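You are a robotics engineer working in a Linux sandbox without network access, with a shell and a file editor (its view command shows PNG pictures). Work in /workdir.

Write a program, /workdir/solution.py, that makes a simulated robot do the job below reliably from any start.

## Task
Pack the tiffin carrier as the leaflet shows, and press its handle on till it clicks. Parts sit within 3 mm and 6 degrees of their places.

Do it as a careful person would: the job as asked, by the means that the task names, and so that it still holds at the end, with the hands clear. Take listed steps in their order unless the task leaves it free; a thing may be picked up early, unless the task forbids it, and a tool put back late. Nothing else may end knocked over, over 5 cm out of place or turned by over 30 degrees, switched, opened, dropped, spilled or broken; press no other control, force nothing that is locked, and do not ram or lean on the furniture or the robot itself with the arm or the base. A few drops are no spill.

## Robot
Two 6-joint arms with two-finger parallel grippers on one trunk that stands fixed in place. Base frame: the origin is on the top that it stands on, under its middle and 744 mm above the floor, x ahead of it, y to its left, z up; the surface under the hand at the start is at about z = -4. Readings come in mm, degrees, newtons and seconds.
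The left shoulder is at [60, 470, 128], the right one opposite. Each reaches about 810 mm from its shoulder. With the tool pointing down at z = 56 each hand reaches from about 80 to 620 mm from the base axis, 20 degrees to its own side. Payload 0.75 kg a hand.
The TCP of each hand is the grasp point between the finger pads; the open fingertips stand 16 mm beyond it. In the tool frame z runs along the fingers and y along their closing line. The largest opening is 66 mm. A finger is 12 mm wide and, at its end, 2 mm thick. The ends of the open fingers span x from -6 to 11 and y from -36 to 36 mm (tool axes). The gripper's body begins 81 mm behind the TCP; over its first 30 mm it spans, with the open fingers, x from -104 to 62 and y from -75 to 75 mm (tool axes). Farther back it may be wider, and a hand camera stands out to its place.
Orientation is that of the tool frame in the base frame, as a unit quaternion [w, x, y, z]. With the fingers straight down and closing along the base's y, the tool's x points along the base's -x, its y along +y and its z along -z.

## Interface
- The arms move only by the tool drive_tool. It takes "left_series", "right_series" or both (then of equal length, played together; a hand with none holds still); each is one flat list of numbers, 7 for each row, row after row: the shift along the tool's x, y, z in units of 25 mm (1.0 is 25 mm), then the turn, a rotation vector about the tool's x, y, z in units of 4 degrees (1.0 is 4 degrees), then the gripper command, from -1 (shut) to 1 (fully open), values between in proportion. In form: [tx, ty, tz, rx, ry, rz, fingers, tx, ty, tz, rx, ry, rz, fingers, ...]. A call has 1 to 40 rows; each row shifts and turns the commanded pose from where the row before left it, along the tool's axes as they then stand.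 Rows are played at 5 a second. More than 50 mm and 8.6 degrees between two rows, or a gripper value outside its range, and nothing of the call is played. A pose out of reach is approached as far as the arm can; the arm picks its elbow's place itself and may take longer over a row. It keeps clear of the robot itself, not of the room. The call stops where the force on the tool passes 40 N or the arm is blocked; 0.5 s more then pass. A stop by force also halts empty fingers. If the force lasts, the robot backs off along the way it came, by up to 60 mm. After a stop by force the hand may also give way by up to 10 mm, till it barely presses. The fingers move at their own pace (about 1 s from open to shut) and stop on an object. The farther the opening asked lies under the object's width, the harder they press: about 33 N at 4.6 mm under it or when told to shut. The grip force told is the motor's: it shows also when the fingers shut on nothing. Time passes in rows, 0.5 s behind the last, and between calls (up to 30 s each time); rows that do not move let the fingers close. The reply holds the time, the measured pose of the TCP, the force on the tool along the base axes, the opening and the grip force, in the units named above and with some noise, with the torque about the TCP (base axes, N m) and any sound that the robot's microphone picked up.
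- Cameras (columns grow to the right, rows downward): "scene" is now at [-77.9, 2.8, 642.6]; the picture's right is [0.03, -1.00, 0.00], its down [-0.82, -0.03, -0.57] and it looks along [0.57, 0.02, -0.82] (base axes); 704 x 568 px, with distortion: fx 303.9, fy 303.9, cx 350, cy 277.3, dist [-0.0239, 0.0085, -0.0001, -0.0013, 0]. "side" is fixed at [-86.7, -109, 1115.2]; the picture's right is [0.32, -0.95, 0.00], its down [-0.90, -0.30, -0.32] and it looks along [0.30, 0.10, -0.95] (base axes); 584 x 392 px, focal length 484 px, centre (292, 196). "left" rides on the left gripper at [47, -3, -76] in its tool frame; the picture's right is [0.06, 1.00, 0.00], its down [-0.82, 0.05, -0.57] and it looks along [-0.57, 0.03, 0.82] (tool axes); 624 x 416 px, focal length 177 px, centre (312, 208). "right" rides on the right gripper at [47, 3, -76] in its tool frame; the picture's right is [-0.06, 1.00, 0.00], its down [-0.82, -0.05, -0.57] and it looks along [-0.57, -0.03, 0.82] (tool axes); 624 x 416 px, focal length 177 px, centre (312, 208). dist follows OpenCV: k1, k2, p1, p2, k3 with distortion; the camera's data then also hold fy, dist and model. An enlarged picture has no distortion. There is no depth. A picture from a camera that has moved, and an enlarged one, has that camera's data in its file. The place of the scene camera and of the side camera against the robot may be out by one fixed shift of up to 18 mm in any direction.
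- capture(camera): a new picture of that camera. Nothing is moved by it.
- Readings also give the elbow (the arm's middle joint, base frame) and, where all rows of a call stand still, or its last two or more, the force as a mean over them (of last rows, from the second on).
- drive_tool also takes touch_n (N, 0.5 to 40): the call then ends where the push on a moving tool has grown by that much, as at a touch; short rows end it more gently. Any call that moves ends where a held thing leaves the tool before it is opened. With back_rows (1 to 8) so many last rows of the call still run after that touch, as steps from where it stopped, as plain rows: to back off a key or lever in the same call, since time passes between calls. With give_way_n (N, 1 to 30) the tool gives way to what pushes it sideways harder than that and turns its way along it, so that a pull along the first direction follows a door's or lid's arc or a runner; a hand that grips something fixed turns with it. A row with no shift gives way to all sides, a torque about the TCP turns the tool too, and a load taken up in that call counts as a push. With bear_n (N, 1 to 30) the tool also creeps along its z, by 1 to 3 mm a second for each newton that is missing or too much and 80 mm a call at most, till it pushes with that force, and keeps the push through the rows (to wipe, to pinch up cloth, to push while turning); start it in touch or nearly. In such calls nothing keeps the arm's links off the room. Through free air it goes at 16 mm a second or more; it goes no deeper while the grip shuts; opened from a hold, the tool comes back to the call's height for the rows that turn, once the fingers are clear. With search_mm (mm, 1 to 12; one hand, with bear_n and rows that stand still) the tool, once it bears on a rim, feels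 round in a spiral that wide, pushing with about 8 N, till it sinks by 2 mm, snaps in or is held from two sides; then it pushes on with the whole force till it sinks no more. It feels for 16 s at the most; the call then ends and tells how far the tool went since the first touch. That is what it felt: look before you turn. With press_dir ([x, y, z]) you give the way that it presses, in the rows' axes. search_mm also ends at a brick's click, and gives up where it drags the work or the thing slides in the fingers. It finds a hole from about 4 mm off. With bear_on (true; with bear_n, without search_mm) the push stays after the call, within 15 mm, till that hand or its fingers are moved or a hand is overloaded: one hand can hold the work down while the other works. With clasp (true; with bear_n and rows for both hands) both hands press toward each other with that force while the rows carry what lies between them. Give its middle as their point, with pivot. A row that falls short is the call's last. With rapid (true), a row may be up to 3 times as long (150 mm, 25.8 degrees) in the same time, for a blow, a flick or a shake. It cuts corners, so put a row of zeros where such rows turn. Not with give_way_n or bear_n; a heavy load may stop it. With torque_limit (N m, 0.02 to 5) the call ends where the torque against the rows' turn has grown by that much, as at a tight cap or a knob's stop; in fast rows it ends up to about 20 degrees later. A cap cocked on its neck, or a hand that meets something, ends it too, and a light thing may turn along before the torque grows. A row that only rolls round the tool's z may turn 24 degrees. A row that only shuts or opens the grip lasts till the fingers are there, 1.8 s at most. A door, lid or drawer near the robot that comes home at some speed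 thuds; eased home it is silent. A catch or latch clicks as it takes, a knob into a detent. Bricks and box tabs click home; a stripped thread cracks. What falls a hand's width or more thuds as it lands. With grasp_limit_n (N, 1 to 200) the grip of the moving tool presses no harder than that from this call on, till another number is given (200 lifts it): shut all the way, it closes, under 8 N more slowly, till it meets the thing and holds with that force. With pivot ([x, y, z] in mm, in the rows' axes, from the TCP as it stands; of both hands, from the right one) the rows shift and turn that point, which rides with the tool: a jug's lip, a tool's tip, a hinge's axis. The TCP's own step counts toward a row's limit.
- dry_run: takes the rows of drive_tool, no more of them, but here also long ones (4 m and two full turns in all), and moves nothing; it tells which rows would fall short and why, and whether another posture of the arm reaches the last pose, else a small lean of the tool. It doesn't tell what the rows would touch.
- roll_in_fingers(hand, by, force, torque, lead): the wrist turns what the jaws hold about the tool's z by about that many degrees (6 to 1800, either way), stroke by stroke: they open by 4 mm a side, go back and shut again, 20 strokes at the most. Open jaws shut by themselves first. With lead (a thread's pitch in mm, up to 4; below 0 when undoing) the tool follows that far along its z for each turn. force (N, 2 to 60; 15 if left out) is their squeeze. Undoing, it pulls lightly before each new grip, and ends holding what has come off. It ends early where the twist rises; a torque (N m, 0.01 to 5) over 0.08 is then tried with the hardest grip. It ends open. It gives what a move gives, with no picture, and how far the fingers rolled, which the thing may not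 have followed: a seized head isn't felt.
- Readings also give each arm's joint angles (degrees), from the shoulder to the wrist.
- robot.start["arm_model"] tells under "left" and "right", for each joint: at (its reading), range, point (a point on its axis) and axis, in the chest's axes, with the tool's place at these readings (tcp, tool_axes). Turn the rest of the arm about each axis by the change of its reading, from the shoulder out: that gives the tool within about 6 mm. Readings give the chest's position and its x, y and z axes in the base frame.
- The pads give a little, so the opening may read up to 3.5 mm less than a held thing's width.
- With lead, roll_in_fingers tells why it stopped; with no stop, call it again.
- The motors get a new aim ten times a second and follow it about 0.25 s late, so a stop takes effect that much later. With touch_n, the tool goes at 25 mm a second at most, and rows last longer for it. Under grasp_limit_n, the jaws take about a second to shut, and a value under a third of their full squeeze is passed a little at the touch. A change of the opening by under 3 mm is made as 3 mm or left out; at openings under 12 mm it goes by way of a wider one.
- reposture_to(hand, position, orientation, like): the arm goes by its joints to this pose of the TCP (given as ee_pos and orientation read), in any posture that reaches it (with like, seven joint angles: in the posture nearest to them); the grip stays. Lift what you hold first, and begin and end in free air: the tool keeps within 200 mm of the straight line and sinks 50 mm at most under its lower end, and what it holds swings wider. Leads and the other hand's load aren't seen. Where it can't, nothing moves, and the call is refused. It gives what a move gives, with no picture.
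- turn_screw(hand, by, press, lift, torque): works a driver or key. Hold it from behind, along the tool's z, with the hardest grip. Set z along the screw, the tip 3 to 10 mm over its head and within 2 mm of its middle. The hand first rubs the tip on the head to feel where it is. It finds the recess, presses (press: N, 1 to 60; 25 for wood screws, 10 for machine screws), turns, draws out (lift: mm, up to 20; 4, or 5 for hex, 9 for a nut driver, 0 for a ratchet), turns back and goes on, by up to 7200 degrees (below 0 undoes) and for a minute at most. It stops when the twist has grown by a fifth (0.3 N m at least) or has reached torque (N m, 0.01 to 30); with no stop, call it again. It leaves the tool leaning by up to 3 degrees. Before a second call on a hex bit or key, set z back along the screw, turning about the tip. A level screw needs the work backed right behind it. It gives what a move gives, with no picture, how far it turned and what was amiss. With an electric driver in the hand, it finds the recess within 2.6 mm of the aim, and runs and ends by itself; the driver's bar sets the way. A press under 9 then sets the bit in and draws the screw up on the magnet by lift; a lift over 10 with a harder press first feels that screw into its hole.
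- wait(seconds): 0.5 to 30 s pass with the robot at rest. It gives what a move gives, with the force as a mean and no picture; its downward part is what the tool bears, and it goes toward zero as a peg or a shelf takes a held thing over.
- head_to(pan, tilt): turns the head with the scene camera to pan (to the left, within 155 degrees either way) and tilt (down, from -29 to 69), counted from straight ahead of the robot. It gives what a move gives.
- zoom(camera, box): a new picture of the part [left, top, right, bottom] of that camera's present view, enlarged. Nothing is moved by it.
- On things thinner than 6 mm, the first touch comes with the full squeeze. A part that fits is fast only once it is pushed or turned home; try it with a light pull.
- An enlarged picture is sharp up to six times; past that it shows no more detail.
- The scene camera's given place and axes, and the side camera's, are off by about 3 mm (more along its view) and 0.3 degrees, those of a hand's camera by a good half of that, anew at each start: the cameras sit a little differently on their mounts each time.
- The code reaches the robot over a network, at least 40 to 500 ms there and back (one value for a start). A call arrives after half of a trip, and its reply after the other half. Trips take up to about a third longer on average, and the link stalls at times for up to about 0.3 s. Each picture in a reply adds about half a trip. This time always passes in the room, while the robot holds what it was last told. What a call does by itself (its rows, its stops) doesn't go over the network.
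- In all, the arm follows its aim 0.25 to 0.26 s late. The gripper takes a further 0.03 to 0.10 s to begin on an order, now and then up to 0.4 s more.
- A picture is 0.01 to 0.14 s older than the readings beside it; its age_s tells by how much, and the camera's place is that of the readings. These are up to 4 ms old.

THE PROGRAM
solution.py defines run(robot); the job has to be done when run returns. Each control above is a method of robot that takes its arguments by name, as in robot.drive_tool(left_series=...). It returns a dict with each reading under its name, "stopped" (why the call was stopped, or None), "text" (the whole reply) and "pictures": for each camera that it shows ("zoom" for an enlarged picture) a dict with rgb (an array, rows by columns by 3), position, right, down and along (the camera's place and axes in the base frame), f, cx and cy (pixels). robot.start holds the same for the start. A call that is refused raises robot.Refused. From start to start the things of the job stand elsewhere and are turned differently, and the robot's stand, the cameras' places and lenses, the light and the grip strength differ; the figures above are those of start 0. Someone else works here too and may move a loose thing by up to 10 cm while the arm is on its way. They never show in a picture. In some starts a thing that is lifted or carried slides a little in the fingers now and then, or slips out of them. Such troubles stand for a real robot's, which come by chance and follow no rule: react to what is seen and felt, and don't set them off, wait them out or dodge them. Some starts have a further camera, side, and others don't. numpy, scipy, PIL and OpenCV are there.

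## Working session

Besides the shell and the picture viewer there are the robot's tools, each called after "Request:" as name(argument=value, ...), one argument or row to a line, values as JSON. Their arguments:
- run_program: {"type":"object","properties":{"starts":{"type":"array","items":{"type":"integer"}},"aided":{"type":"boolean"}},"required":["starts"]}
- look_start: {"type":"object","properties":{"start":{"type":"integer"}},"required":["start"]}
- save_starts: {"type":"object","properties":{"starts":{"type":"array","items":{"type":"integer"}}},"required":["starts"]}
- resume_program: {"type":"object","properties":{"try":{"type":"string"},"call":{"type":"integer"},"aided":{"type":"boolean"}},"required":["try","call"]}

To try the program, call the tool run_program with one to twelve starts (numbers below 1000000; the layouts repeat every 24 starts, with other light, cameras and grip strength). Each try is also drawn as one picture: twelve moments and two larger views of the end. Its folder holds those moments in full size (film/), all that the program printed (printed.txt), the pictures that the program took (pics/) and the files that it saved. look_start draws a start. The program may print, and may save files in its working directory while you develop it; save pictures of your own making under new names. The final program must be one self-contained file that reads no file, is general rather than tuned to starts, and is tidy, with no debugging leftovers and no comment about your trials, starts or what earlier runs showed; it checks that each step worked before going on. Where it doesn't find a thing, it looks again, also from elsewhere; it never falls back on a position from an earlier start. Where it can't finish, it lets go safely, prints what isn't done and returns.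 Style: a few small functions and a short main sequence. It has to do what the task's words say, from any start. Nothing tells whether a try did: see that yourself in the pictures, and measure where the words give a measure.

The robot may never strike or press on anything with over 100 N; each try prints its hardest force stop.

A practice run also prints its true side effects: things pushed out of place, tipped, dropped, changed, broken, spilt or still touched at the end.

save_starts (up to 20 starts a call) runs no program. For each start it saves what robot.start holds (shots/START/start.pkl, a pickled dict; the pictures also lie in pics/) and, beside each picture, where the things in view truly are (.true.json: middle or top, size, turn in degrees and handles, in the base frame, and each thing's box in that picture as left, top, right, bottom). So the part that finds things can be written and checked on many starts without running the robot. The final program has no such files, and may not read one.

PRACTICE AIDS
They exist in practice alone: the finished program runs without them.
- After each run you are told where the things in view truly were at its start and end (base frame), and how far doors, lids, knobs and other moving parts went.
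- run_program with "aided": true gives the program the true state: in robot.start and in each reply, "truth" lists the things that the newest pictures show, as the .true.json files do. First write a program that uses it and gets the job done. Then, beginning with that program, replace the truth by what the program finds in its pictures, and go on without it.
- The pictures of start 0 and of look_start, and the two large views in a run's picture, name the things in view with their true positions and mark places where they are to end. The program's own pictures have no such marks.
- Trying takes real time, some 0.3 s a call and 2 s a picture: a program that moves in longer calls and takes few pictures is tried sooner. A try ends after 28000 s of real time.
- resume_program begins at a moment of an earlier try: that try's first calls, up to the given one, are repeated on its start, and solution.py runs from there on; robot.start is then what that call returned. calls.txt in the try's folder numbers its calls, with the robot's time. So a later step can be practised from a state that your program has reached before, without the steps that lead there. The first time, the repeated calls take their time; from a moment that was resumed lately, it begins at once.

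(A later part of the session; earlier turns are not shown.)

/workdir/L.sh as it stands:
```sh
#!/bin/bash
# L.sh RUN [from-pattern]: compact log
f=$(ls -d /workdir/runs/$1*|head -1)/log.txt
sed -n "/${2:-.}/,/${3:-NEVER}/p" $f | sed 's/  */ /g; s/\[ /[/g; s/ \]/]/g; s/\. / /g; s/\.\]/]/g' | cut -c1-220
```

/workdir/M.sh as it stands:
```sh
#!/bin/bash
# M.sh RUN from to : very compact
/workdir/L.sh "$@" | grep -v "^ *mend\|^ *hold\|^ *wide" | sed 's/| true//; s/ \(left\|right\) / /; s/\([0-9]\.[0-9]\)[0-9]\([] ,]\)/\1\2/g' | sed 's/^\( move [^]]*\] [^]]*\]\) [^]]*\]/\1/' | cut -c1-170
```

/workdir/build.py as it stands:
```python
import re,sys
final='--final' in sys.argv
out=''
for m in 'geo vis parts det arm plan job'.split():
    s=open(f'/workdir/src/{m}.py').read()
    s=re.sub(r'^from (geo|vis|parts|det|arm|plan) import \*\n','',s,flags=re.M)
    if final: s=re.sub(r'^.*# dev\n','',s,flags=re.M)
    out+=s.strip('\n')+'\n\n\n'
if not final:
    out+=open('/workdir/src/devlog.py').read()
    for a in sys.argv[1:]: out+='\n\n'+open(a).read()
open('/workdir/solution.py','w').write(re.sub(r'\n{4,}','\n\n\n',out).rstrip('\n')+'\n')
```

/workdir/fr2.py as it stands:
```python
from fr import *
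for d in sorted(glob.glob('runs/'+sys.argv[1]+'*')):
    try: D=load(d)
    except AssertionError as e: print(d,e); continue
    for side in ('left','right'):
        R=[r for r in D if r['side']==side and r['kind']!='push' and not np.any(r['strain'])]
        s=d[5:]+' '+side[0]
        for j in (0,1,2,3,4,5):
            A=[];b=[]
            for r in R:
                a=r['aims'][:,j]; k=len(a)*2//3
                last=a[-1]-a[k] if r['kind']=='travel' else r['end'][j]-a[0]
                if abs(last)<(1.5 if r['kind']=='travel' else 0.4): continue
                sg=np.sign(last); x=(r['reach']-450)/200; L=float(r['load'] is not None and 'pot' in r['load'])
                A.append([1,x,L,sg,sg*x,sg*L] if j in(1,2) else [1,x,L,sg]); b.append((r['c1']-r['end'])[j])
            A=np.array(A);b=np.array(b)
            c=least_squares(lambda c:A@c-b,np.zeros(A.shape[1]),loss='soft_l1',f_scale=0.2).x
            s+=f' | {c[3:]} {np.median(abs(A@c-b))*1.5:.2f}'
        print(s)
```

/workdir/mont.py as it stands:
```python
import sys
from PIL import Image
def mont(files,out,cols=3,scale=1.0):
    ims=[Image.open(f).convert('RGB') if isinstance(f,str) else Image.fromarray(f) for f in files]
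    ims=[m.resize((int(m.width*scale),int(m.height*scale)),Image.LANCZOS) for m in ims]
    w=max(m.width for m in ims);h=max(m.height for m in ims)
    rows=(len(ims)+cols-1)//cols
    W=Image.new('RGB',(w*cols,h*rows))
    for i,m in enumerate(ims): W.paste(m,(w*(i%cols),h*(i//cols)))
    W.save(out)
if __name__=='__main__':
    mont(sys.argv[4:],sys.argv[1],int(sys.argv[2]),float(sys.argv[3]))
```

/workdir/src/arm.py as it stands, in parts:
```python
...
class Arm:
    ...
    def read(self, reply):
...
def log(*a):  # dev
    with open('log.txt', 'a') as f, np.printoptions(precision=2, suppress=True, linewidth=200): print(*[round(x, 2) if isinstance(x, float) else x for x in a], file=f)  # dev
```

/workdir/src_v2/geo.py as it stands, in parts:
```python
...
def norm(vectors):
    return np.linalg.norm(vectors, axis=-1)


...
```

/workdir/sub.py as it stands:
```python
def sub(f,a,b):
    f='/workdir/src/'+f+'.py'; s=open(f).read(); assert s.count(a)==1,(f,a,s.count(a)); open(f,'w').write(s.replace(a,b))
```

```bash
cd /workdir && cat > fr3.py <<'E'
import glob,re,numpy as np,sys
np.set_printoptions(precision=2,suppress=True,linewidth=200)
for d in sorted(sum([glob.glob('runs/'+a+'*') for a in sys.argv[1:]],[])):
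    L=open(d+'/log.txt').read().split('\n'); out={'left':[],'right':[]}
    for a,b in zip(L,L[1:]):
        if a.startswith('  hold') and b.startswith('   move'):
            g=re.findall(r'\[([^]]*)\]',b); out[b.split()[1]].append(np.array(g[2].split(),float)[1:3])
    print(d[5:],*[np.median(v,0) for v in out.values() if v])
E
python3 fr3.py 015 016 017 018
```

```text
015_start2 [0.73 0.11] [0.89 0.4 ]
015_start3 [0.73 0.16]
015_start8 [0.82 0.07] [0.74 0.13]
016_start27 [ 0.83 -0.04] [0.61 0.3 ]
016_start28 [0.55 0.21] [1.02 0.08]
016_start29 [0.45 0.39] [0.76 0.16]
016_start37 [0.26 0.29] [ 1.04 -0.1 ]
016_start46 [0.59 0.21] [1.03 0.01]
016_start47 [0.48 0.09] [0.81 0.04]
017_start31 [0.84 0.2 ] [ 1.08 -0.05]
017_start33 [0.73 0.19] [0.23 0.29]
017_start34 [ 0.43 -0.01] [0.78 0.  ]
017_start35 [0.76 0.18] [0.8  0.08]
017_start36 [0.65 0.03] [0.95 0.04]
017_start37 [0.71 0.05] [ 1.04 -0.08]
017_start41 [0.51 0.24] [0.79 0.11]
017_start42 [0.86 0.16] [0.94 0.37]
018_start24 [0.67 0.42] [0.61 0.04]
018_start34 [0.62 0.42] [1.   0.08]
018_start41 [0.7 0.2] [0.85 0.3 ]
018_start42 [0.78 0.34] [0.95 0.21]
```

```bash
cd /workdir && cp -r src src_v3 && python3 - <<'E'
from sub import sub
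sub('arm','np.array([0.1, reach / 640, 0.4, 0.15, 0.2, 0.08])','np.array([0.1, 0.3 + reach / 640, 0.42, 0.15, 0.22, 0.1])')
E
python3 build.py && python3 -c "import solution"
```

```text
(no output)
```

Request:
run_program(
  starts=[1,30,14,15,16,19,20,26],
  aided=true,
)

```text
start 1: the program ran to its end; ended at 578 s after 365 calls; force stops 0; side effects: none; picture: runs/019_start1/film.png
truly, at the start (base frame, mm): tiffin frame middle [380.0, 15.0, 124.0], turned -91.0 degrees; yellow tiffin pot middle [272.0, -433.0, 32.0], turned 4.0 degrees; green tiffin pot middle [414.0, 226.0, 32.0], turned -95.0 degrees; blue tiffin pot middle [357.0, -154.0, 32.0], turned -74.0 degrees; pink tiffin pot middle [226.0, 434.0, 32.0], turned 65.0 degrees; chilli sauce cup middle [431.0, 391.0, 20.0], turned -52.0 degrees; tiffin lid middle [165.0, -149.0, 18.0], turned -111.0 degrees; carrying handle middle [258.0, 221.0, 32.0], turned -5.0 degrees; tiffin parts board middle [363.0, -261.0, -2.0], turned -72.0 degrees; tiffin parts board middle [336.0, 299.0, -2.0], turned -95.0 degrees; tiffin leaflet middle [604.0, 38.0, 126.0], turned -86.0 degrees
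truly, at the end (base frame, mm): tiffin frame middle [381.0, 16.0, 124.0], turned -91.0 degrees; yellow tiffin pot middle [381.0, 17.0, 27.0], turned 89.0 degrees; green tiffin pot middle [382.0, 17.0, 77.0], turned -91.0 degrees; blue tiffin pot middle [381.0, 17.0, 127.0], turned -91.0 degrees; pink tiffin pot middle [381.0, 16.0, 177.0], turned -93.0 degrees; chilli sauce cup middle [380.0, 17.0, 177.0], turned 67.0 degrees; tiffin lid middle [381.0, 18.0, 216.0], turned 127.0 degrees; carrying handle middle [381.0, 16.0, 265.0], turned -91.0 degrees; tiffin parts board middle [336.0, 299.0, -2.0], turned -95.0 degrees; tiffin parts board middle [363.0, -261.0, -2.0], turned -72.0 degrees
The tiffin carrier is packed, and its handle has clicked.

start 30: the program ran to its end; ended at 579 s after 376 calls; force stops 0; side effects: none; picture: runs/019_start30/film.png
truly, at the start (base frame, mm): tiffin frame middle [371.0, -81.0, 123.0], turned -96.0 degrees; yellow tiffin pot middle [231.0, -505.0, 31.0], turned -122.0 degrees; green tiffin pot middle [426.0, 137.0, 31.0], turned -115.0 degrees; blue tiffin pot middle [385.0, -243.0, 31.0], turned -180.0 degrees; pink tiffin pot middle [421.0, 330.0, 31.0], turned 126.0 degrees; chilli sauce cup middle [531.0, 242.0, 20.0], turned -41.0 degrees; tiffin lid middle [190.0, -316.0, 21.0], turned -6.0 degrees; carrying handle middle [277.0, 185.0, 31.0], turned -25.0 degrees; tiffin parts board middle [376.0, 232.0, -2.0], turned -115.0 degrees; tiffin leaflet middle [622.0, -63.0, 125.0], turned -94.0 degrees; tiffin parts board middle [342.0, -371.0, -2.0], turned -84.0 degrees
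truly, at the end (base frame, mm): tiffin frame middle [372.0, -81.0, 123.0], turned -96.0 degrees; yellow tiffin pot middle [373.0, -80.0, 26.0], turned 84.0 degrees; green tiffin pot middle [372.0, -81.0, 76.0], turned -96.0 degrees; blue tiffin pot middle [373.0, -80.0, 126.0], turned 84.0 degrees; pink tiffin pot middle [373.0, -80.0, 176.0], turned 84.0 degrees; chilli sauce cup middle [373.0, -79.0, 177.0], turned -124.0 degrees; tiffin lid middle [372.0, -80.0, 216.0], turned -82.0 degrees; carrying handle middle [372.0, -81.0, 264.0], turned -96.0 degrees; tiffin parts board middle [342.0, -371.0, -2.0], turned -84.0 degrees; tiffin parts board middle [377.0, 232.0, -2.0], turned -115.0 degrees
The tiffin carrier is packed, and its handle has clicked.

start 14: the program ran to its end; ended at 661 s after 415 calls; force stops 0; side effects: none; picture: runs/019_start14/film.png
truly, at the start (base frame, mm): tiffin frame middle [384.0, -10.0, 123.0], turned -103.0 degrees; yellow tiffin pot middle [312.0, -366.0, 31.0], turned 176.0 degrees; green tiffin pot middle [464.0, 212.0, 31.0], turned -107.0 degrees; blue tiffin pot middle [340.0, -190.0, 31.0], turned 65.0 degrees; pink tiffin pot middle [306.0, 424.0, 31.0], turned -3.0 degrees; chilli sauce cup middle [555.0, 340.0, 20.0], turned -47.0 degrees; tiffin lid middle [178.0, -190.0, 21.0], turned -34.0 degrees; carrying handle middle [310.0, 238.0, 31.0], turned -17.0 degrees; tiffin parts board middle [318.0, -251.0, -2.0], turned -96.0 degrees; tiffin parts board middle [402.0, 299.0, -2.0], turned -107.0 degrees; tiffin leaflet middle [639.0, 5.0, 125.0], turned -95.0 degrees
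truly, at the end (base frame, mm): tiffin frame middle [385.0, -10.0, 123.0], turned -104.0 degrees; yellow tiffin pot middle [385.0, -9.0, 26.0], turned 76.0 degrees; green tiffin pot middle [385.0, -11.0, 76.0], turned -105.0 degrees; blue tiffin pot middle [386.0, -10.0, 126.0], turned 76.0 degrees; pink tiffin pot middle [385.0, -10.0, 176.0], turned -104.0 degrees; chilli sauce cup middle [385.0, -10.0, 176.0], turned 103.0 degrees; tiffin lid middle [386.0, -11.0, 215.0], turned -177.0 degrees; carrying handle middle [385.0, -10.0, 264.0], turned -104.0 degrees; tiffin parts board middle [402.0, 299.0, -2.0], turned -107.0 degrees; tiffin parts board middle [318.0, -251.0, -2.0], turned -96.0 degrees
Setback: the left arm was stopped: stopped in row 7 (left hand): the held thing left the tool; the commanded pose is now the measured one
The tiffin carrier is packed, and its handle has clicked.

start 15: the program ran to its end; ended at 733 s after 465 calls; force stops 0; side effects: none; picture: runs/019_start15/film.png
truly, at the start (base frame, mm): tiffin frame middle [357.0, 86.0, 126.0], turned -87.0 degrees; yellow tiffin pot middle [242.0, -332.0, 34.0], turned 167.0 degrees; green tiffin pot middle [404.0, 327.0, 34.0], turned -92.0 degrees; blue tiffin pot middle [342.0, -85.0, 34.0], turned -63.0 degrees; pink tiffin pot middle [302.0, 486.0, 34.0], turned 169.0 degrees; chilli sauce cup middle [417.0, 431.0, 23.0], turned -88.0 degrees; tiffin lid middle [196.0, -121.0, 24.0], turned -169.0 degrees; carrying handle middle [248.0, 313.0, 34.0], turned -2.0 degrees; tiffin parts board middle [322.0, 395.0, 1.0], turned -92.0 degrees; tiffin parts board middle [335.0, -196.0, 1.0], turned -68.0 degrees
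truly, at the end (base frame, mm): tiffin frame middle [357.0, 86.0, 126.0], turned -87.0 degrees; yellow tiffin pot middle [358.0, 87.0, 29.0], turned -87.0 degrees; green tiffin pot middle [357.0, 86.0, 79.0], turned -87.0 degrees; blue tiffin pot middle [358.0, 86.0, 129.0], turned -86.0 degrees; pink tiffin pot middle [358.0, 86.0, 179.0], turned 93.0 degrees; chilli sauce cup middle [358.0, 88.0, 180.0], turned -13.0 degrees; tiffin lid middle [357.0, 87.0, 219.0], turned 144.0 degrees; carrying handle middle [357.0, 86.0, 267.0], turned 94.0 degrees; tiffin parts board middle [322.0, 395.0, 1.0], turned -92.0 degrees; tiffin parts board middle [335.0, -196.0, 1.0], turned -68.0 degrees
Setback: the left arm was stopped: stopped in row 7 (left hand): the held thing left the tool; the commanded pose is now the measured one
Setback: the sauce cup is not seen over the pink pot
Setback: the sauce cup is not where it was
The tiffin carrier is packed, and its handle has clicked.

start 16: the program ran to its end; ended at 559 s after 373 calls; force stops 0; side effects: none; picture: runs/019_start16/film.png
truly, at the start (base frame, mm): tiffin frame middle [363.0, -37.0, 122.0], turned -89.0 degrees; yellow tiffin pot middle [307.0, -405.0, 30.0], turned -34.0 degrees; green tiffin pot middle [422.0, 186.0, 30.0], turned -96.0 degrees; blue tiffin pot middle [401.0, -216.0, 30.0], turned -82.0 degrees; pink tiffin pot middle [321.0, 354.0, 30.0], turned 171.0 degrees; chilli sauce cup middle [460.0, 342.0, 19.0], turned -179.0 degrees; tiffin lid middle [211.0, -192.0, 20.0], turned 74.0 degrees; carrying handle middle [266.0, 182.0, 30.0], turned -6.0 degrees; tiffin parts board middle [344.0, 260.0, -3.0], turned -96.0 degrees; tiffin parts board middle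 [325.0, -287.0, -3.0], turned -82.0 degrees; tiffin leaflet middle [606.0, -36.0, 124.0], turned -91.0 degrees
truly, at the end (base frame, mm): tiffin frame middle [363.0, -37.0, 122.0], turned -89.0 degrees; yellow tiffin pot middle [365.0, -37.0, 25.0], turned -89.0 degrees; green tiffin pot middle [364.0, -38.0, 75.0], turned -89.0 degrees; blue tiffin pot middle [365.0, -37.0, 125.0], turned -89.0 degrees; pink tiffin pot middle [364.0, -38.0, 175.0], turned 91.0 degrees; chilli sauce cup middle [363.0, -38.0, 176.0], turned 91.0 degrees; tiffin lid middle [365.0, -37.0, 215.0], turned -65.0 degrees; carrying handle middle [363.0, -37.0, 263.0], turned -88.0 degrees; tiffin parts board middle [325.0, -287.0, -3.0], turned -82.0 degrees; tiffin parts board middle [344.0, 260.0, -3.0], turned -96.0 degrees
The tiffin carrier is packed, and its handle has clicked.

start 19: the program ran to its end; ended at 582 s after 357 calls; force stops 0; side effects: none; picture: runs/019_start19/film.png
truly, at the start (base frame, mm): tiffin frame middle [364.0, 12.0, 124.0], turned -91.0 degrees; yellow tiffin pot middle [347.0, -418.0, 32.0], turned -138.0 degrees; green tiffin pot middle [423.0, 258.0, 32.0], turned -103.0 degrees; blue tiffin pot middle [479.0, -247.0, 32.0], turned -161.0 degrees; pink tiffin pot middle [316.0, 475.0, 32.0], turned -62.0 degrees; chilli sauce cup middle [512.0, 413.0, 20.0], turned -96.0 degrees; tiffin lid middle [197.0, -200.0, 21.0], turned 79.0 degrees; carrying handle middle [268.0, 273.0, 32.0], turned -13.0 degrees; tiffin parts board middle [375.0, -273.0, -2.0], turned -68.0 degrees; tiffin parts board middle [355.0, 340.0, -2.0], turned -103.0 degrees; tiffin leaflet middle [605.0, 32.0, 126.0], turned -88.0 degrees
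truly, at the end (base frame, mm): tiffin frame middle [364.0, 12.0, 124.0], turned -91.0 degrees; yellow tiffin pot middle [365.0, 13.0, 26.0], turned -90.0 degrees; green tiffin pot middle [365.0, 12.0, 76.0], turned -91.0 degrees; blue tiffin pot middle [364.0, 13.0, 126.0], turned -90.0 degrees; pink tiffin pot middle [364.0, 12.0, 176.0], turned -91.0 degrees; chilli sauce cup middle [363.0, 11.0, 177.0], turned -141.0 degrees; tiffin lid middle [363.0, 13.0, 216.0], turned -52.0 degrees; carrying handle middle [364.0, 12.0, 265.0], turned -91.0 degrees; tiffin parts board middle [355.0, 340.0, -2.0], turned -103.0 degrees; tiffin parts board middle [375.0, -273.0, -2.0], turned -68.0 degrees
The tiffin carrier is packed, and its handle has clicked.

start 20: the program ran to its end; ended at 647 s after 418 calls; force stops 0; side effects: none; picture: runs/019_start20/film.png
truly, at the start (base frame, mm): tiffin frame middle [377.0, -55.0, 122.0], turned -84.0 degrees; yellow tiffin pot middle [392.0, -467.0, 30.0], turned -34.0 degrees; green tiffin pot middle [429.0, 142.0, 30.0], turned -98.0 degrees; blue tiffin pot middle [428.0, -260.0, 30.0], turned -70.0 degrees; pink tiffin pot middle [270.0, 337.0, 30.0], turned -163.0 degrees; chilli sauce cup middle [439.0, 282.0, 18.0], turned -28.0 degrees; tiffin lid middle [182.0, -281.0, 19.0], turned 66.0 degrees; carrying handle middle [272.0, 145.0, 30.0], turned -8.0 degrees; tiffin parts board middle [354.0, 218.0, -4.0], turned -98.0 degrees; tiffin parts board middle [369.0, -345.0, -4.0], turned -70.0 degrees; tiffin leaflet middle [625.0, -35.0, 124.0], turned -91.0 degrees
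truly, at the end (base frame, mm): tiffin frame middle [382.0, -51.0, 122.0], turned -82.0 degrees; yellow tiffin pot middle [383.0, -51.0, 25.0], turned 98.0 degrees; green tiffin pot middle [383.0, -51.0, 75.0], turned -82.0 degrees; blue tiffin pot middle [383.0, -52.0, 125.0], turned -82.0 degrees; pink tiffin pot middle [382.0, -52.0, 175.0], turned 97.0 degrees; chilli sauce cup middle [382.0, -53.0, 175.0], turned -142.0 degrees; tiffin lid middle [382.0, -51.0, 214.0], turned -73.0 degrees; carrying handle middle [382.0, -51.0, 263.0], turned -82.0 degrees; tiffin parts board middle [369.0, -345.0, -4.0], turned -70.0 degrees; tiffin parts board middle [354.0, 218.0, -4.0], turned -98.0 degrees
Setback: the left arm was stopped: stopped in row 10 (left hand): the held thing left the tool; the commanded pose is now the measured one
The tiffin carrier is packed, and its handle has clicked.

start 26: the program ran to its end; ended at 588 s after 377 calls; force stops 0; side effects: none; picture: runs/019_start26/film.png
truly, at the start (base frame, mm): tiffin frame middle [406.0, -30.0, 129.0], turned -91.0 degrees; yellow tiffin pot middle [377.0, -430.0, 37.0], turned 4.0 degrees; green tiffin pot middle [439.0, 195.0, 37.0], turned -101.0 degrees; blue tiffin pot middle [420.0, -250.0, 37.0], turned -75.0 degrees; pink tiffin pot middle [235.0, 374.0, 37.0], turned 29.0 degrees; chilli sauce cup middle [425.0, 385.0, 25.0], turned 7.0 degrees; tiffin lid middle [209.0, -298.0, 26.0], turned 33.0 degrees; carrying handle middle [283.0, 205.0, 37.0], turned -11.0 degrees; tiffin parts board middle [368.0, 275.0, 3.0], turned -101.0 degrees; tiffin leaflet middle [630.0, -18.0, 131.0], turned -88.0 degrees; tiffin parts board middle [353.0, -330.0, 3.0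], turned -75.0 degrees
truly, at the end (base frame, mm): tiffin frame middle [406.0, -29.0, 129.0], turned -91.0 degrees; yellow tiffin pot middle [405.0, -29.0, 32.0], turned 89.0 degrees; green tiffin pot middle [407.0, -29.0, 82.0], turned -92.0 degrees; blue tiffin pot middle [406.0, -28.0, 132.0], turned -91.0 degrees; pink tiffin pot middle [406.0, -29.0, 182.0], turned -91.0 degrees; chilli sauce cup middle [407.0, -29.0, 182.0], turned 95.0 degrees; tiffin lid middle [406.0, -29.0, 221.0], turned -98.0 degrees; carrying handle middle [406.0, -29.0, 270.0], turned -91.0 degrees; tiffin parts board middle [353.0, -330.0, 3.0], turned -75.0 degrees; tiffin parts board middle [368.0, 275.0, 3.0], turned -101.0 degrees
Setback: the sauce cup is not where it was
The tiffin carrier is packed, and its handle has clicked.
```

```bash
cd /workdir && for s in 14 15 20 26; do echo == $s; grep -n "TROUBLE\|=====" runs/019_start$s/log.txt | cut -c1-90; done; ./M.sh 019_start15 "===== sauce" "===== pink" | cut -c1-150 | head -90
```

```text
== 14
26:===== yellow pot right 0.48 lean 48.0 [-38.75 -36.91  -1.  ] up True
122:===== green pot left 0.44 lean 48.0 [-38.75  36.91  -1.  ] up True
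205:===== blue pot right 0.36 lean 42.0 [38.75 36.91 -1.  ] up True
302:===== sauce cup left 0.45 lean 0.0 [-0.26  0.97 38.  ] up True
360:===== pink pot left 0.4 lean 36.0 [ 38.75 -36.91  -1.  ] up True
430:===== lid right 0.42 lean 50.0 [ 3.03 -2.54 37.62] up True
483:===== handle left 0.27 lean 46.92 [ 0.71  0.55 50.05] up True
498:TROUBLE the left arm was stopped: stopped in row 7 (left hand): the held thing left th
505:===== handle left 0.26 lean 46.92 [ 0.71  0.55 50.05] up True
567:===== press right 45.0
== 15
26:===== yellow pot right 0.44 lean 48.0 [38.75 36.91 -1.  ] up True
124:===== green pot left 0.51 lean 48.0 [-38.75  36.91  -1.  ] up True
137:TROUBLE the left arm was stopped: stopped in row 7 (left hand): the held thing left th
144:===== green pot left 0.59 lean 48.0 [-38.75  36.91  -1.  ] up True
234:===== blue pot right 0.5 lean 54.0 [-38.75 -36.91  -1.  ] up True
310:===== sauce cup left 0.45 lean 0.0 [ 0.87 -0.5  38.  ] up True
383:TROUBLE the sauce cup is not seen over the pink pot
394:===== sauce cup left 0.45 lean 0.0 [ 0.87 -0.5  38.  ] up True
400:TROUBLE the sauce cup is not where it was
405:===== sauce cup left 0.45 lean 0.0 [ 0.5  -0.87 38.  ] up True
456:===== pink pot left 0.36 lean 36.0 [ 38.75 -36.91  -1.  ] up True
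524:===== lid right 0.57 lean 50.0 [ 3.03 -2.54 37.62] up True
576:===== handle left 0.23 lean 33.23 [ 0.13  0.58 50.16] up False
640:===== press left 45.0
== 20
26:===== yellow pot right 0.44 lean 48.0 [38.75 36.91 -1.  ] up True
122:===== green pot left 0.74 lean 42.0 [-34.68  40.76  -1.  ] up True
137:TROUBLE the left arm was stopped: stopped in row 10 (left hand): the held thing left t
144:===== green pot left 0.57 lean 48.0 [-38.75  36.91  -1.  ] up True
220:===== blue pot right 0.34 lean 36.0 [-38.75 -36.91  -1.  ] up True
298:===== sauce cup left 0.43 lean 0.0 [ 0.87 -0.5  38.  ] up True
350:===== pink pot left 0.41 lean 48.0 [ 38.75 -36.91  -1.  ] up True
442:===== lid right 0.27 lean 40.0 [ 2.68 -1.55 38.24] up True
504:===== handle left 0.26 lean 46.92 [ 0.71  0.55 50.05] up True
569:===== press right 45.0
== 26
26:===== yellow pot right 0.59 lean 48.0 [36.41 39.51 -1.  ] up False
119:===== green pot left 0.49 lean 48.0 [-38.75  36.91  -1.  ] up True
195:===== blue pot right 0.37 lean 36.0 [-38.75 -36.91  -1.  ] up True
267:===== sauce cup left 0.43 lean 0.0 [ 1.  0. 38.] up True
273:TROUBLE the sauce cup is not where it was
278:===== sauce cup left 0.43 lean 0.0 [ 1.  0. 38.] up True
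340:===== pink pot left 0.44 lean 48.0 [ 38.75 -36.91  -1.  ] up True
406:===== lid right 0.37 lean 40.0 [ 2.37 -1.99 38.24] up True
457:===== handle left 0.27 lean 46.92 [ 0.71  0.55 50.05] up True
521:===== press right 45.0
===== sauce cup 0.4 lean 0.0 [0.8 -0.5 38] up True
travel [412.6 438.0 109.2] risk 0.0 [0.6 -13.8 91.3 -0.6 102.7 0.6] [-4.4 4.4 107.3 -0.2 68.0 25.6]
#95 sight sauce cup sup 0.7 [(103, 0.82)] [4.6 5.7 -6.8] [-0.0 -0 -0]  [417 431 23] -88.0 0 err [-9.9 1.8 2] 88.0
 move [-0.2 -0.4 0.1] [-0.1 -0.0 -0.1] [0.7, 0.6, 4.2]
#96 sight sauce cup sup 0.7 [(108, 0.82)] [0.1 -0.0 0.1] [-0.0 -0 0]  [417 431 23] -88.0 0 err [-5.4 7.6 -4.9] 88.0
 move [-0.7 -0.8 -0.9] [-0.0 -0.2 -0.0] [1.3, -1.2, 4.4]
 move [1.2 0.0 0.6] [0.0 0.2 0.0] [2.2, -1.0, -7.2]
travel [279.1 487.7 139.1] risk 0.0 [-5.5 3.3 104.9 -0.1 71.6 24.5] [3.9 -22.9 128.7 -0.3 74.0 15.5]
#97 sight pink pot sup 0.6 [(204, 0.65)] [1.9 -4.4 0.3] [-0.4 3.5 0.3]  [302 486 34] 169.0 0 err [-4.3 6.1 -0.9] 0.0
#98 track sauce cup sup 0.6 [(96, 0.7)]  [284 480 122] -69.0 1 err [-4.6 2.5 -1.5] 87.2
#99 base pink pot sup 0.6 [(195, 0.71), (202, 0.68)] [0.0 0.0 -0.0] [0.1 -0.1 -0.0]  [302 486 34] 169.0 0 err [-8.5 3.8 -1.4] -0.4
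 misfit [-13.0 -10.1 42.5] [-0.1 2.9 -0.3]
 inhand [0.1 0.1 36.5] [0.5 -1.5 0.4] [-0.0 -0.0 0]
 move [-0.8 0.0 0.0] [0.2 0.0 -0.1] [0.8, -0.8, 3.7]
 move [-0.4 0.8 -1.3] [-0.2 0.1 0.4] [-4.9, -1.3, 1.2]
 move [0.7 -0.1 -1.1] [0.1 -0.1 -0.4] [-0.7, 0.9, 0.0]
#100 track sauce cup sup 0.6 [(95, 0.78)]  [299 487 94] -70.0 4 err [-4.4 3 -2.1] 88.1
#101 base pink pot sup 0.6 [(53, 0.68), (153, 0.55)] [1.3 -0.1 -0.1] [0.3 0.2 0.0]  [302 486 34] 169.0 0 err [-7.2 3.8 -1.6] -0.3
 misfit [-0.2 0.3 14] [-0.1 -0.4 -0.5]
 inhand [-0.3 0.1 36.4] [0.4 0.1 0.0] [-0.0 -0.0 -0]
 move [1.0 0.4 1.4] [-0.1 -0.2 0.0] [-0.2, 1.1, 4.6]
 move [-0.7 -0.1 0.6] [-0.0 0.1 0.1] [0.1, 0.7, 1.0]
 move [0.0 -0.2 0.4] [0.1 0.0 -0.4] [-0.1, 1.4, 3.7]
#102 track sauce cup sup 0.7 [(96, 0.78)]  [300 487 57] -70.0 4 err [-5.2 2.3 -2.8] 88.2
#103 base pink pot sup 0.5 [(96, 0.55), (196, 0.45)] [2 -0.8 -1.7] [0.4 2.3 0.0]  [302 486 34] 169.0 0 err [-6.4 3.2 -3.3] -0.3
 misfit [-1.1 0.0 -22.0] [0.2 -2.3 -0.4]
 inhand [-0.1 0.3 36.6] [-0.0 -0.2 -0.1] [-0.0 -0.0 -0]
 move [0.9 0.1 0.6] [0.0 -0.4 0.2] [-6.6, 0.1, -2.3]
 move [0.4 0.2 0.9] [0.1 0.1 -0.0] [-7.8, -0.3, -2.4]
#104 track sauce cup sup 0.7 [(96, 0.79)]  [302 487 56] -69.0 1 err [-5 2.1 -2.9] 87.6
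#105 base pink pot sup 0.5 [(94, 0.6), (177, 0.57)] [0.4 -0.1 0.1] [0.0 0.4 -0.0]  [302 486 34] 169.0 0 err [-6.2 3.1 -3.2] -0.4
 misfit [0.0 0.3 -23.2] [0.1 -0.3 -0.0]
 inhand [-0.1 0.4 36.6] [0.0 -0.0 -0.0] [-0.0 -0.0 0]
 push [0.4 -0.7 4.3] [0.0 -0.6 0.0] [0.1 0.9 0.0 -0.0 -0.3 0.2] [-2.4, -0.1, 17.5] 41.6
#106 track sauce cup sup 0.4 [(91, 0.57)]  [298 487 39] -70.0 14 err [-12.1 3.2 4.8] 88.7
#107 base pink pot sup 0.5 [(6, 0.41), (147, 0.54)] [-2.8 0.1 -0.1] [0.1 0.5 -0.1]  [298 487 34] 168.0 0 err [-5.3 2.3 -3.3] 0.5
 misfit [-7.2 -0.4 -32.8] [0.1 -1.2 0.2]
 inhand [9.4 -4.8 25.5] [-10.3 1.8 11.5] [-0.0 -0.0 -0]
 move [-1.0 -0.2 -0.6] [-0.2 -0.0 0.0] [-7.8, 0.7, -1.7]
 move [0.1 -0.5 0.3] [0.2 0.0 0.1] [-6.8, 0.4, -2.3]
#108 track sauce cup sup 0.5 [(89, 0.58)]  [306 485 47] -71.0 15 err [-18 4.8 -22.3] 89.6
#109 base pink pot sup 0.5 [(96, 0.58), (147, 0.49)] [1.0 -0.2 0.3] [-0.1 -0.2 -0.1]  [299 486 34] 168.0 0 err [-5.2 3 -3] 0.3
 misfit [-5.5 -0.3 -52.1] [0.2 0.3 0.3]
 inhand [13.3 -6.9 53.7] [-6.0 1.2 -27.8] [0.0 0 0]
 move [-0.6 -0.5 -0.6] [-0.2 0.5 -0.4] [1.6, 0.7, -8.0]
 move [0.1 0.4 -0.2] [0.0 -0.3 0.1] [8.7, 2.4, -0.1]
#110 track sauce cup sup 0.5 [(73, 0.67)]  [313 484 75] -71.0 15 err [-25.6 6.4 -45.9] 89.4
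#111 base pink pot sup 0.3 [(90, 0.31), (166, 0.37)] [-1.2 0.6 1.3] [0.0 0.4 0.1]  [299 486 34] 168.0 0 err [-6.6 3.7 -1.6] 0.4
 misfit [-4.5 -0.2 -49.1] [0.1 -0.7 -0.0]
 inhand [19.6 -9.9 77.1] [-8.0 1.1 -23.0] [-0 -0.0 -0]
 move [0.5 1.3 0.4] [-0 -0.0 0.3] [1.0, 0.1, -6.1]
 move [0.7 0.4 0.6] [0.2 0.0 -0.2] [3.7, 0.4, -4.0]
 move [-0.6 -1.0 0.0] [-0.3 0.3 0.0] [5.9, -0.2, -2.6]
#112 track sauce cup sup 0.3 [(93, 0.35)]  [319 482 99] -71.0 16 err [-7.5 3.3 -33.2] 89.5
TROUBLE the sauce cup is not seen over the pink pot
 move [-0.0 0.3 -0.9] [-0.0 -0.2 0.3] [2.3, 0.3, -5.4]
 move [-0.2 0.8 -0.6] [0.0 0.2 0.0] [2.3, 0.7, -5.8]
travel [431.4 428.6 163.3] risk 0.0 [3.6 -18.8 118.0 -0.5 81.4 14.9] [-5.1 2.5 98.1 -1.9 76.0 25.0]
 move [-1.3 -1.3 1.2] [0.1 0.3 -0.3] [1.0, 0.5, 4.0]
 move [-0.0 -0.1 -1.4] [-0.2 -0.0 0.3] [1.7, 0.4, -6.4]
travel [330 470 300] risk 0.1 [-5.3 3.4 100 -1.9 73.7 24.7] [0.5 -16.4 92.3 -0.4 100.5 0.1]
#113 inspect sauce cup sup 0.8 [(138, 0.9)] 0.98306155  [426 432 23] -105.0 0 err [-5.8 6.7 -4.7] -74.8
#114 inspect pink pot sup 0.6 [(378, 0.65)] 0.94903463  [299 486 34] 168.0 0 err [-8.7 4.7 -1.9] 0.2
===== sauce cup 0.4 lean 0.0 [0.8 -0.5 38] up True
travel [421.1 438.0 109.2] risk 0.0 [0.3 -17.1 92.7 -0.1 100.2 0.3] [-3.7 3.5 107.7 -2.1 65.8 26.5]
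#115 sight sauce cup sup 0.5 [(102, 0.61)] [1.9 1.4 0.7] [-0 0 -0]  [426 432 23] -105.0 0 err [-7.8 5.2 -5.4] -74.8
 move [0.3 -0.5 -0.3] [-0.1 0.2 0] [-0.2, 0.2, 4.6]
#116 sight sauce cup sup 0.0 [(114, 0.07)] [-7.0 -1.1 -5.8] [-0 -0 0]  [383 387 23] -108.0 0 err [44.3 52.8 1.1] -71.8
TROUBLE the sauce cup is not where it was
travel [330 470 300] risk 0.1 [-4.1 6.8 112.0 -2.3 58.4 26.5] [0.0 -16.7 92.7 -0.4 100.4 -0.3]
#117 inspect sauce cup sup 0.0 [(138, 0.05)] 0.2578194  [383 387 23] -108.0 0 err [41.8 51.1 -2.9] -71.8
#118 inspect sauce cup sup 0.8 [(138, 0.88)] 0.9818585  [383 387 23] -108.0 0 err [-5.1 6.7 -4.8] -72.0
#119 inspect pink pot sup 0.6 [(378, 0.67)] 0.9469166  [299 486 34] 168.0 0 err [-9.1 4.1 -1.4] 0.2
===== sauce cup 0.4 lean 0.0 [0.5 -0.8 38] up True
travel [378.4 392.8 109.2] risk 0.0 [0.1 -17.2 93.2 -0.4 100.0 0.0] [-11.9 -2.2 114.9 -3.1 65.2 49.1]
#120 sight sauce cup sup 0.5 [(104, 0.63)] [-2.9 -1.8 -0.9] [-0 -0.0 -0]  [383 387 23] -108.0 0 err [-2.2 8.5 -3.8] -72.0
 move [-0.4 0.2 1.4] [0.0 0.3 0.0] [1.4, -0.6, 4.7]
#121 sight sauce cup sup 0.4 [(112, 0.54)] [-0.9 2.4 0.4] [-0 -0.0 0]  [383 387 23] -108.0 0 err [-4.2 4.3 -5.2] -72.0
 move [0.4 0.2 -1.4] [0.1 0.1 0.0] [0.1, 1.4, 4.4]
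 move [1.6 0.8 -0.0] [0.1 0 -0.0] [1.9, -0.9, -6.2]
travel [274.2 490.0 138.6] risk 0.0 [-12.2 -1.9 112.1 -2.5 68.0 48.5] [2.0 -23.0 129.2 2.9 74.4 -107.2]
#122 sight pink pot sup 0.5 [(181, 0.58)] [-8.2 -0.3 -1.8] [1.4 -3.4 0.3]  [299 486 34] 168.0 0 err [-1.4 -2.2 0.4] 0.5
#123 track sauce cup sup 0.4 [(94, 0.54)]  [276 487 122] 60.0 2 err [-10.3 2.6 -2.2] -71.9
#124 base pink pot sup 0.6 [(115, 0.66), (178, 0.58)] [0.0 -0.0 -0.0] [0.3 0.0 0.0]  [299 486 34] 168.0 0 err [-9.1 4.3 -1.5] 0.3
 misfit [-23.6 -4.6 41.8] [2.9 -0.3 -0.1]
 inhand [0.5 0.1 34.7] [-0.2 0.7 1.9] [0.0 0.0 0]
 move [0.3 0.6 1.0] [0.2 -0.0 -0.2] [-7.1, -0.4, -0.4]
 move [0.7 0.2 1.0] [-0.2 -0.2 0.1] [-4.7, -0.5, -1.4]
 move [-0.1 0.0 0.8] [0.1 0.1 0.1] [-5.0, 0.8, -2.3]
#125 track sauce cup sup 0.5 [(93, 0.62)]  [300 487 97] 60.0 4 err [-10.4 3.2 -2.7] -71.5
```

```bash
cd /workdir && cat > cup.py <<'E'
import glob,re,numpy as np,sys
np.set_printoptions(precision=1,suppress=True,linewidth=200)
br=lambda l:[np.array(x.split(),float) for x in re.findall(r'\[([-\d. e+]*)\]',l)]
for d in sorted(sum([glob.glob('runs/'+a+'*') for a in sys.argv[1:]],[])):
    T=open(d+'/log.txt').read()
    for seg in T.split('===== ')[1:]:
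        if not seg.startswith('sauce'): continue
        s=d[5:]+' '+seg.split('\n')[0].split('lean')[1][:4]; last=None
        for l in seg.split('\n'):
            if 'sight pink' in l: s+=f' sight {br(l)[1]} sup {l.split("sup")[1][:5]} tilts'
            if 'track sauce' in l: t=l.split('| true')[1]; cup=br(t)[0]; s+=' '+t.split(']')[1].split()[1]
            if 'base pink' in l: t=l.split('| true')[1]; last=cup-br(t)[0]
            if l.startswith('   push'): s+=f' P{last[:2]}'
        print(s)
E
python3 cup.py 018 019; python3 mont.py a.png 3 0.7 runs/019_start15/ov_097.jpg runs/019_start15/ov_122.jpg runs/019_start15/ov_104.jpg runs/019_start15/ov_106.jpg runs/019_start15/ov_108.jpg runs/019_start15/ov_110.jpg
```

```text
018_start24  0.0 sight [-0.6  2.6 -0.1] sup  0.63 tilts 0 2 1 1 1 P[-1.  0.] 0 0
018_start34  0.0 sight [ 0.1 -0.1 -0.2] sup  0.64 tilts 1 0 0 1 1 1 2 P[ 0. -1.] 0 0
018_start41  0.0 sight [-0.2  0.1 -0.1] sup  0.65 tilts 1 0 0 1 P[0. 0.] 0 0
018_start42  0.0 sight [-0.1  0.1  0.3] sup  0.61 tilts 2 1 1 0 P[-1.  0.] 0 0
019_start1  0.0 sight [ 0.1 -0.1  0.3] sup  0.58 tilts 1 1 1 4 P[ 1. -1.] 1 0
019_start14  0.0 sight [0.1 0.4 0.2] sup  0.63 tilts 1 1 0 1 P[-1.  0.] 0 0
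019_start15  0.0 sight [-0.5  3.6  0.4] sup  0.64 tilts 1 4 4 1 P[0. 1.] 14 15 15 16
019_start15  0.0
019_start15  0.0 sight [ 1.5 -3.4  0.3] sup  0.56 tilts 2 4 4 P[0. 1.] 0 0
019_start16  0.0 sight [ 0.8  0.1 -0.1] sup  0.63 tilts 1 1 1 1 P[-1. -1.] 0 0
019_start19  0.0 sight [0.1 0.6 0.2] sup  0.63 tilts 1 0 0 P[ 0. -1.] 0 0
019_start20  0.0 sight [ 0.1 -0.3 -0.2] sup  0.65 tilts 1 0 1 P[-1.  1.] 0 0
019_start26  0.0
019_start26  0.0 sight [ 2.3 -1.2 -0.3] sup  0.6  tilts 1 2 1 1 1 P[-1.  0.] 0 0
019_start30  0.0 sight [-0.5  1.7  0.1] sup  0.59 tilts 1 2 2 2 0 P[0. 1.] 0 0
```

View /workdir/a.png

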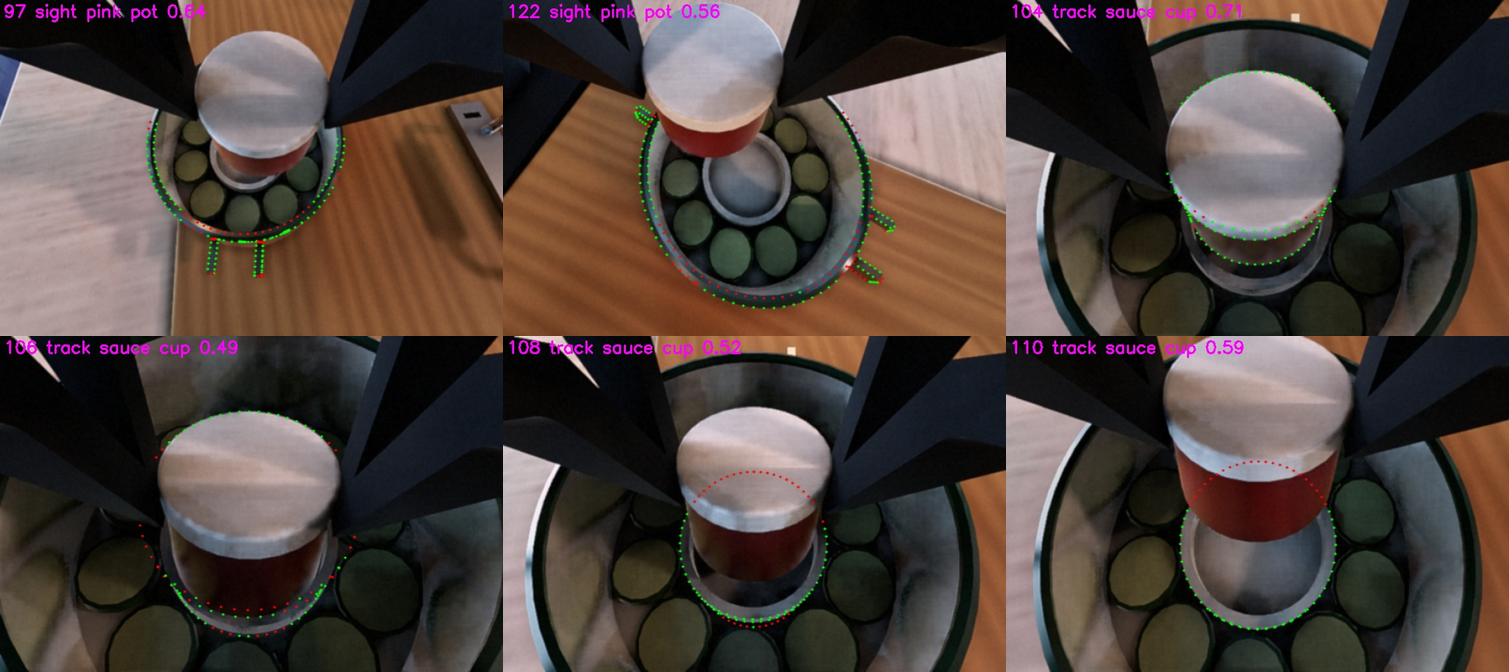

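```bash
cd /workdir && cat off.py ih.py; python3 ih.py 019 2>&1 | tail -30 | cut -c1-200
```

```text
from dev import *
import vis
from det import *
def fits(run, pred=lambda r:True):
    pics=sorted(glob.glob(f'{run}/pics/*zoom.png'),key=lambda f:int(os.path.basename(f).split('_')[0])); S={}; out=[]
    with open(f'{run}/fits.pkl','rb') as f:
        while True:
            try: r=pickle.load(f)
            except EOFError: break
            if r[0]=='shapes':
                S[r[1]]=[]
                for n,d in r[2]:
                    c=getattr(vis,n); o=c.__new__(c); o.__dict__.update(d); S[r[1]].append(o)
            else:
                r=r[1]; r['run']=run; r['shapes']=S[r['shapes']]; r['others']=[(S[k],p) for k,p in r['others']]; r['files']=[pics[v['index']] for v in r['views']]
                if pred(r): out.append(r)
    return out
def views(r):
    V=[]
    for d,f in zip(r['views'],r['files']):
        v=View.__new__(View); v.__dict__.update(d); v.rgb=cv2.GaussianBlur(np.asarray(Image.open(f).convert('RGB'),np.float32),(0,0),0.7); V.append(v)
    return V
def err(r,pose=None):
    t=r['truth']; pose=r['pose'] if pose is None else pose
    return apply(pose,[0,0,-28.5 if 'pot' in r['name'] else t['size'][2]/2])-t['centre']
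import re,sys,glob,numpy as np
rows=[]
for f in sorted(sum((glob.glob(f'runs/{a}*/log.txt') for a in sys.argv[1:]),[])):
    cur=None
    for l in open(f):
        m=re.match(r'===== (\w+) pot (\w+) \S+ lean (\S+) \[(.*)\] up (\w+)',l)
        if m: cur=m
        elif l.startswith('====='): cur=None
        elif 'inhand' in l and cur:
            a,b,c=[np.array(x.split(),float) for x in re.findall(r'\[(.*?)\]',l)]; g=np.array(cur[4].split(),float); s=1 if cur[2]=='left' else -1
            ang=lambda p:np.degrees(np.arctan2(abs(p[1]),abs(p[0])))
            rows.append((float(cur[3]),cur[5],f.split('/')[1],cur[1],cur[2],'yaw %5.1f tilt %4.1f dTCPang %5.1f r %.1f z %.1f'%(c[2]*s,np.hypot(*c[:2]),ang(a)-ang(g),np.hypot(*a[:2]),a[2]))); cur=None
for r in sorted(rows): print(*r)
36.0 True 019_start1 pink left yaw   2.0 tilt  3.4 dTCPang   7.3 r 53.9 z 0.5
36.0 True 019_start14 pink left yaw  -1.7 tilt  3.7 dTCPang   1.5 r 53.5 z -0.3
36.0 True 019_start15 pink left yaw   2.9 tilt  0.4 dTCPang   4.8 r 50.0 z -7.3
36.0 True 019_start16 blue right yaw  -1.8 tilt  1.1 dTCPang   0.8 r 51.1 z -1.4
36.0 True 019_start19 blue right yaw   0.3 tilt  0.7 dTCPang  -0.0 r 51.8 z -2.0
36.0 True 019_start19 pink left yaw   0.2 tilt  0.7 dTCPang  -0.7 r 55.5 z -8.9
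36.0 True 019_start20 blue right yaw  -2.1 tilt  2.3 dTCPang  -3.1 r 50.7 z 1.2
36.0 True 019_start26 blue right yaw   0.8 tilt  0.7 dTCPang  -0.9 r 49.7 z -1.1
36.0 True 019_start30 blue right yaw  -2.0 tilt  0.6 dTCPang  -0.6 r 52.6 z -1.6
42.0 True 019_start14 blue right yaw   3.3 tilt  0.8 dTCPang  -0.8 r 48.3 z -1.2
42.0 True 019_start16 green left yaw  -1.5 tilt  0.7 dTCPang  -0.3 r 53.7 z 1.3
42.0 True 019_start16 pink left yaw  -1.1 tilt  1.0 dTCPang   0.8 r 52.6 z -2.8
48.0 False 019_start26 yellow right yaw  -0.9 tilt  2.3 dTCPang  -3.3 r 48.1 z -0.6
48.0 True 019_start1 green left yaw   1.8 tilt  1.2 dTCPang   2.9 r 54.3 z 1.6
48.0 True 019_start1 yellow right yaw  -1.3 tilt  2.8 dTCPang  -1.7 r 54.5 z -0.5
48.0 True 019_start14 green left yaw  -1.3 tilt  2.7 dTCPang   0.4 r 55.1 z 0.4
48.0 True 019_start14 yellow right yaw   0.5 tilt  4.6 dTCPang   0.5 r 54.9 z 1.8
48.0 True 019_start15 green left yaw   9.9 tilt  1.1 dTCPang   0.2 r 51.8 z -3.9
48.0 True 019_start15 yellow right yaw  -0.1 tilt  0.9 dTCPang   1.2 r 48.7 z 0.6
48.0 True 019_start16 yellow right yaw   0.2 tilt  4.0 dTCPang  -1.4 r 48.8 z -2.2
48.0 True 019_start19 green left yaw   0.2 tilt  2.2 dTCPang   0.6 r 57.3 z -3.9
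48.0 True 019_start19 yellow right yaw   4.1 tilt  1.1 dTCPang   2.4 r 52.3 z -1.3
48.0 True 019_start20 green left yaw  -2.1 tilt  4.4 dTCPang  -1.6 r 48.7 z -0.0
48.0 True 019_start20 pink left yaw  -2.4 tilt  3.8 dTCPang  -2.6 r 51.5 z -0.2
48.0 True 019_start20 yellow right yaw  -0.3 tilt  5.1 dTCPang   0.7 r 50.5 z -1.5
48.0 True 019_start26 green left yaw  11.3 tilt  0.2 dTCPang   0.6 r 50.9 z 0.7
48.0 True 019_start26 pink left yaw  10.7 tilt  0.7 dTCPang  15.7 r 45.1 z -2.9
48.0 True 019_start30 green left yaw   0.2 tilt  5.1 dTCPang  -3.6 r 47.5 z -1.5
48.0 True 019_start30 pink left yaw   4.1 tilt  0.9 dTCPang   1.7 r 48.0 z -1.6
54.0 True 019_start15 blue right yaw  -0.2 tilt  4.4 dTCPang   0.5 r 51.1 z 0.1
```

```bash
cd /workdir && cat > ih2.py <<'E'
import re,sys,glob,numpy as np
rows=[]
for f in sorted(sum((glob.glob(f'runs/{a}*/log.txt') for a in sys.argv[1:]),[])):
    for l in open(f):
        m=re.match(r'===== (\w+) .*\[(.*)\] up (\w+)',l)
        if m: name=m[1]; prev=np.array(m[2].split(),float); k=0
        elif l.startswith('#'): n=l.split()[0]
        elif 'inhand' in l:
            a,b,c=[np.array(x.split(),float) for x in re.findall(r'\[(.*?)\]',l)]
            rows.append((round(np.linalg.norm(a-prev),1),round(np.linalg.norm(b),1),round(np.linalg.norm(c),1),name,k,f.split('/')[1],n,a)); prev=a; k+=1
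for nm in ('sauce','lid','handle',''):
    R=sorted([r for r in rows if (r[3]==nm or nm=='' and r[3] not in('sauce','lid','handle'))],key=lambda r:-r[0])
    for r in R[:7]: print(*r)
    print(len(R))
E
python3 ih2.py 016 017 018 019
```

```text
28.5 28.5 0.0 sauce 5 019_start15 #109 [13.35 -6.98 53.7 ]
24.4 24.4 0.0 sauce 6 019_start15 #111 [19.63 -9.97 77.1 ]
15.6 15.6 0.0 sauce 4 019_start15 #107 [ 9.46 -4.88 25.55]
3.5 0.8 0.0 sauce 0 016_start46 #95 [-1.56  0.59 35.33]
3.5 2.1 0.0 sauce 0 019_start15 #124 [ 0.52  0.14 34.7 ]
3.0 2.4 0.0 sauce 0 018_start24 #90 [ 2.27  2.41 38.51]
2.7 2.2 0.0 sauce 0 019_start14 #98 [ 0.65  0.15 35.65]
144
13.6 13.2 1.3 lid 0 017_start41 #135 [  7.14 -13.29  33.05]
13.5 12.5 1.3 lid 0 018_start41 #149 [  0.52 -15.    33.7 ]
10.1 9.6 0.7 lid 0 017_start33 #143 [ 0.35  7.17 36.98]
9.1 8.2 1.9 lid 0 016_start27 #221 [ 4.28 -7.36 44.87]
9.1 8.5 1.2 lid 0 017_start36 #137 [ 3.99 -9.93 33.51]
8.5 7.1 1.4 lid 0 016_start47 #171 [ 4.71 -9.73 35.68]
7.4 8.7 0.3 lid 0 018_start42 #128 [ 3.   -4.62 45.05]
143
17.8 15.1 3.1 handle 0 016_start27 #243 [ 2.76 16.69 58.62]
10.9 11.1 1.4 handle 0 016_start29 #153 [-3.1   9.56 54.86]
9.0 9.3 0.5 handle 0 019_start26 #155 [ 6.68 -6.14 49.  ]
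8.5 6.4 1.1 handle 0 016_start46 #153 [-1.51 18.36 48.61]
8.1 6.8 2.6 handle 0 016_start28 #156 [ 1.55 17.26 50.6 ]
8.0 6.6 2.3 handle 0 019_start30 #152 [ 4.51 -4.99 48.41]
7.1 7.9 2.7 handle 0 017_start31 #153 [ 1.3  -0.25 43.13]
108
15.9 9.0 10.7 pink 0 019_start26 #117 [ 23.05 -38.76  -2.92]
8.4 6.4 2.9 pink 0 019_start15 #140 [ 33.19 -37.33  -7.29]
8.3 8.3 2.8 yellow 0 018_start41 #19 [-34.42  33.76  -6.61]
8.2 6.8 0.8 pink 0 019_start19 #102 [ 40.67 -37.77  -8.94]
8.0 2.3 9.5 yellow 0 017_start36 #19 [32.45 40.76 -4.03]
7.7 7.5 11.6 green 0 016_start47 #47 [-41.09  28.62   1.55]
7.7 8.8 4.1 blue 0 017_start41 #69 [-44.31 -40.97  -4.47]
841
```

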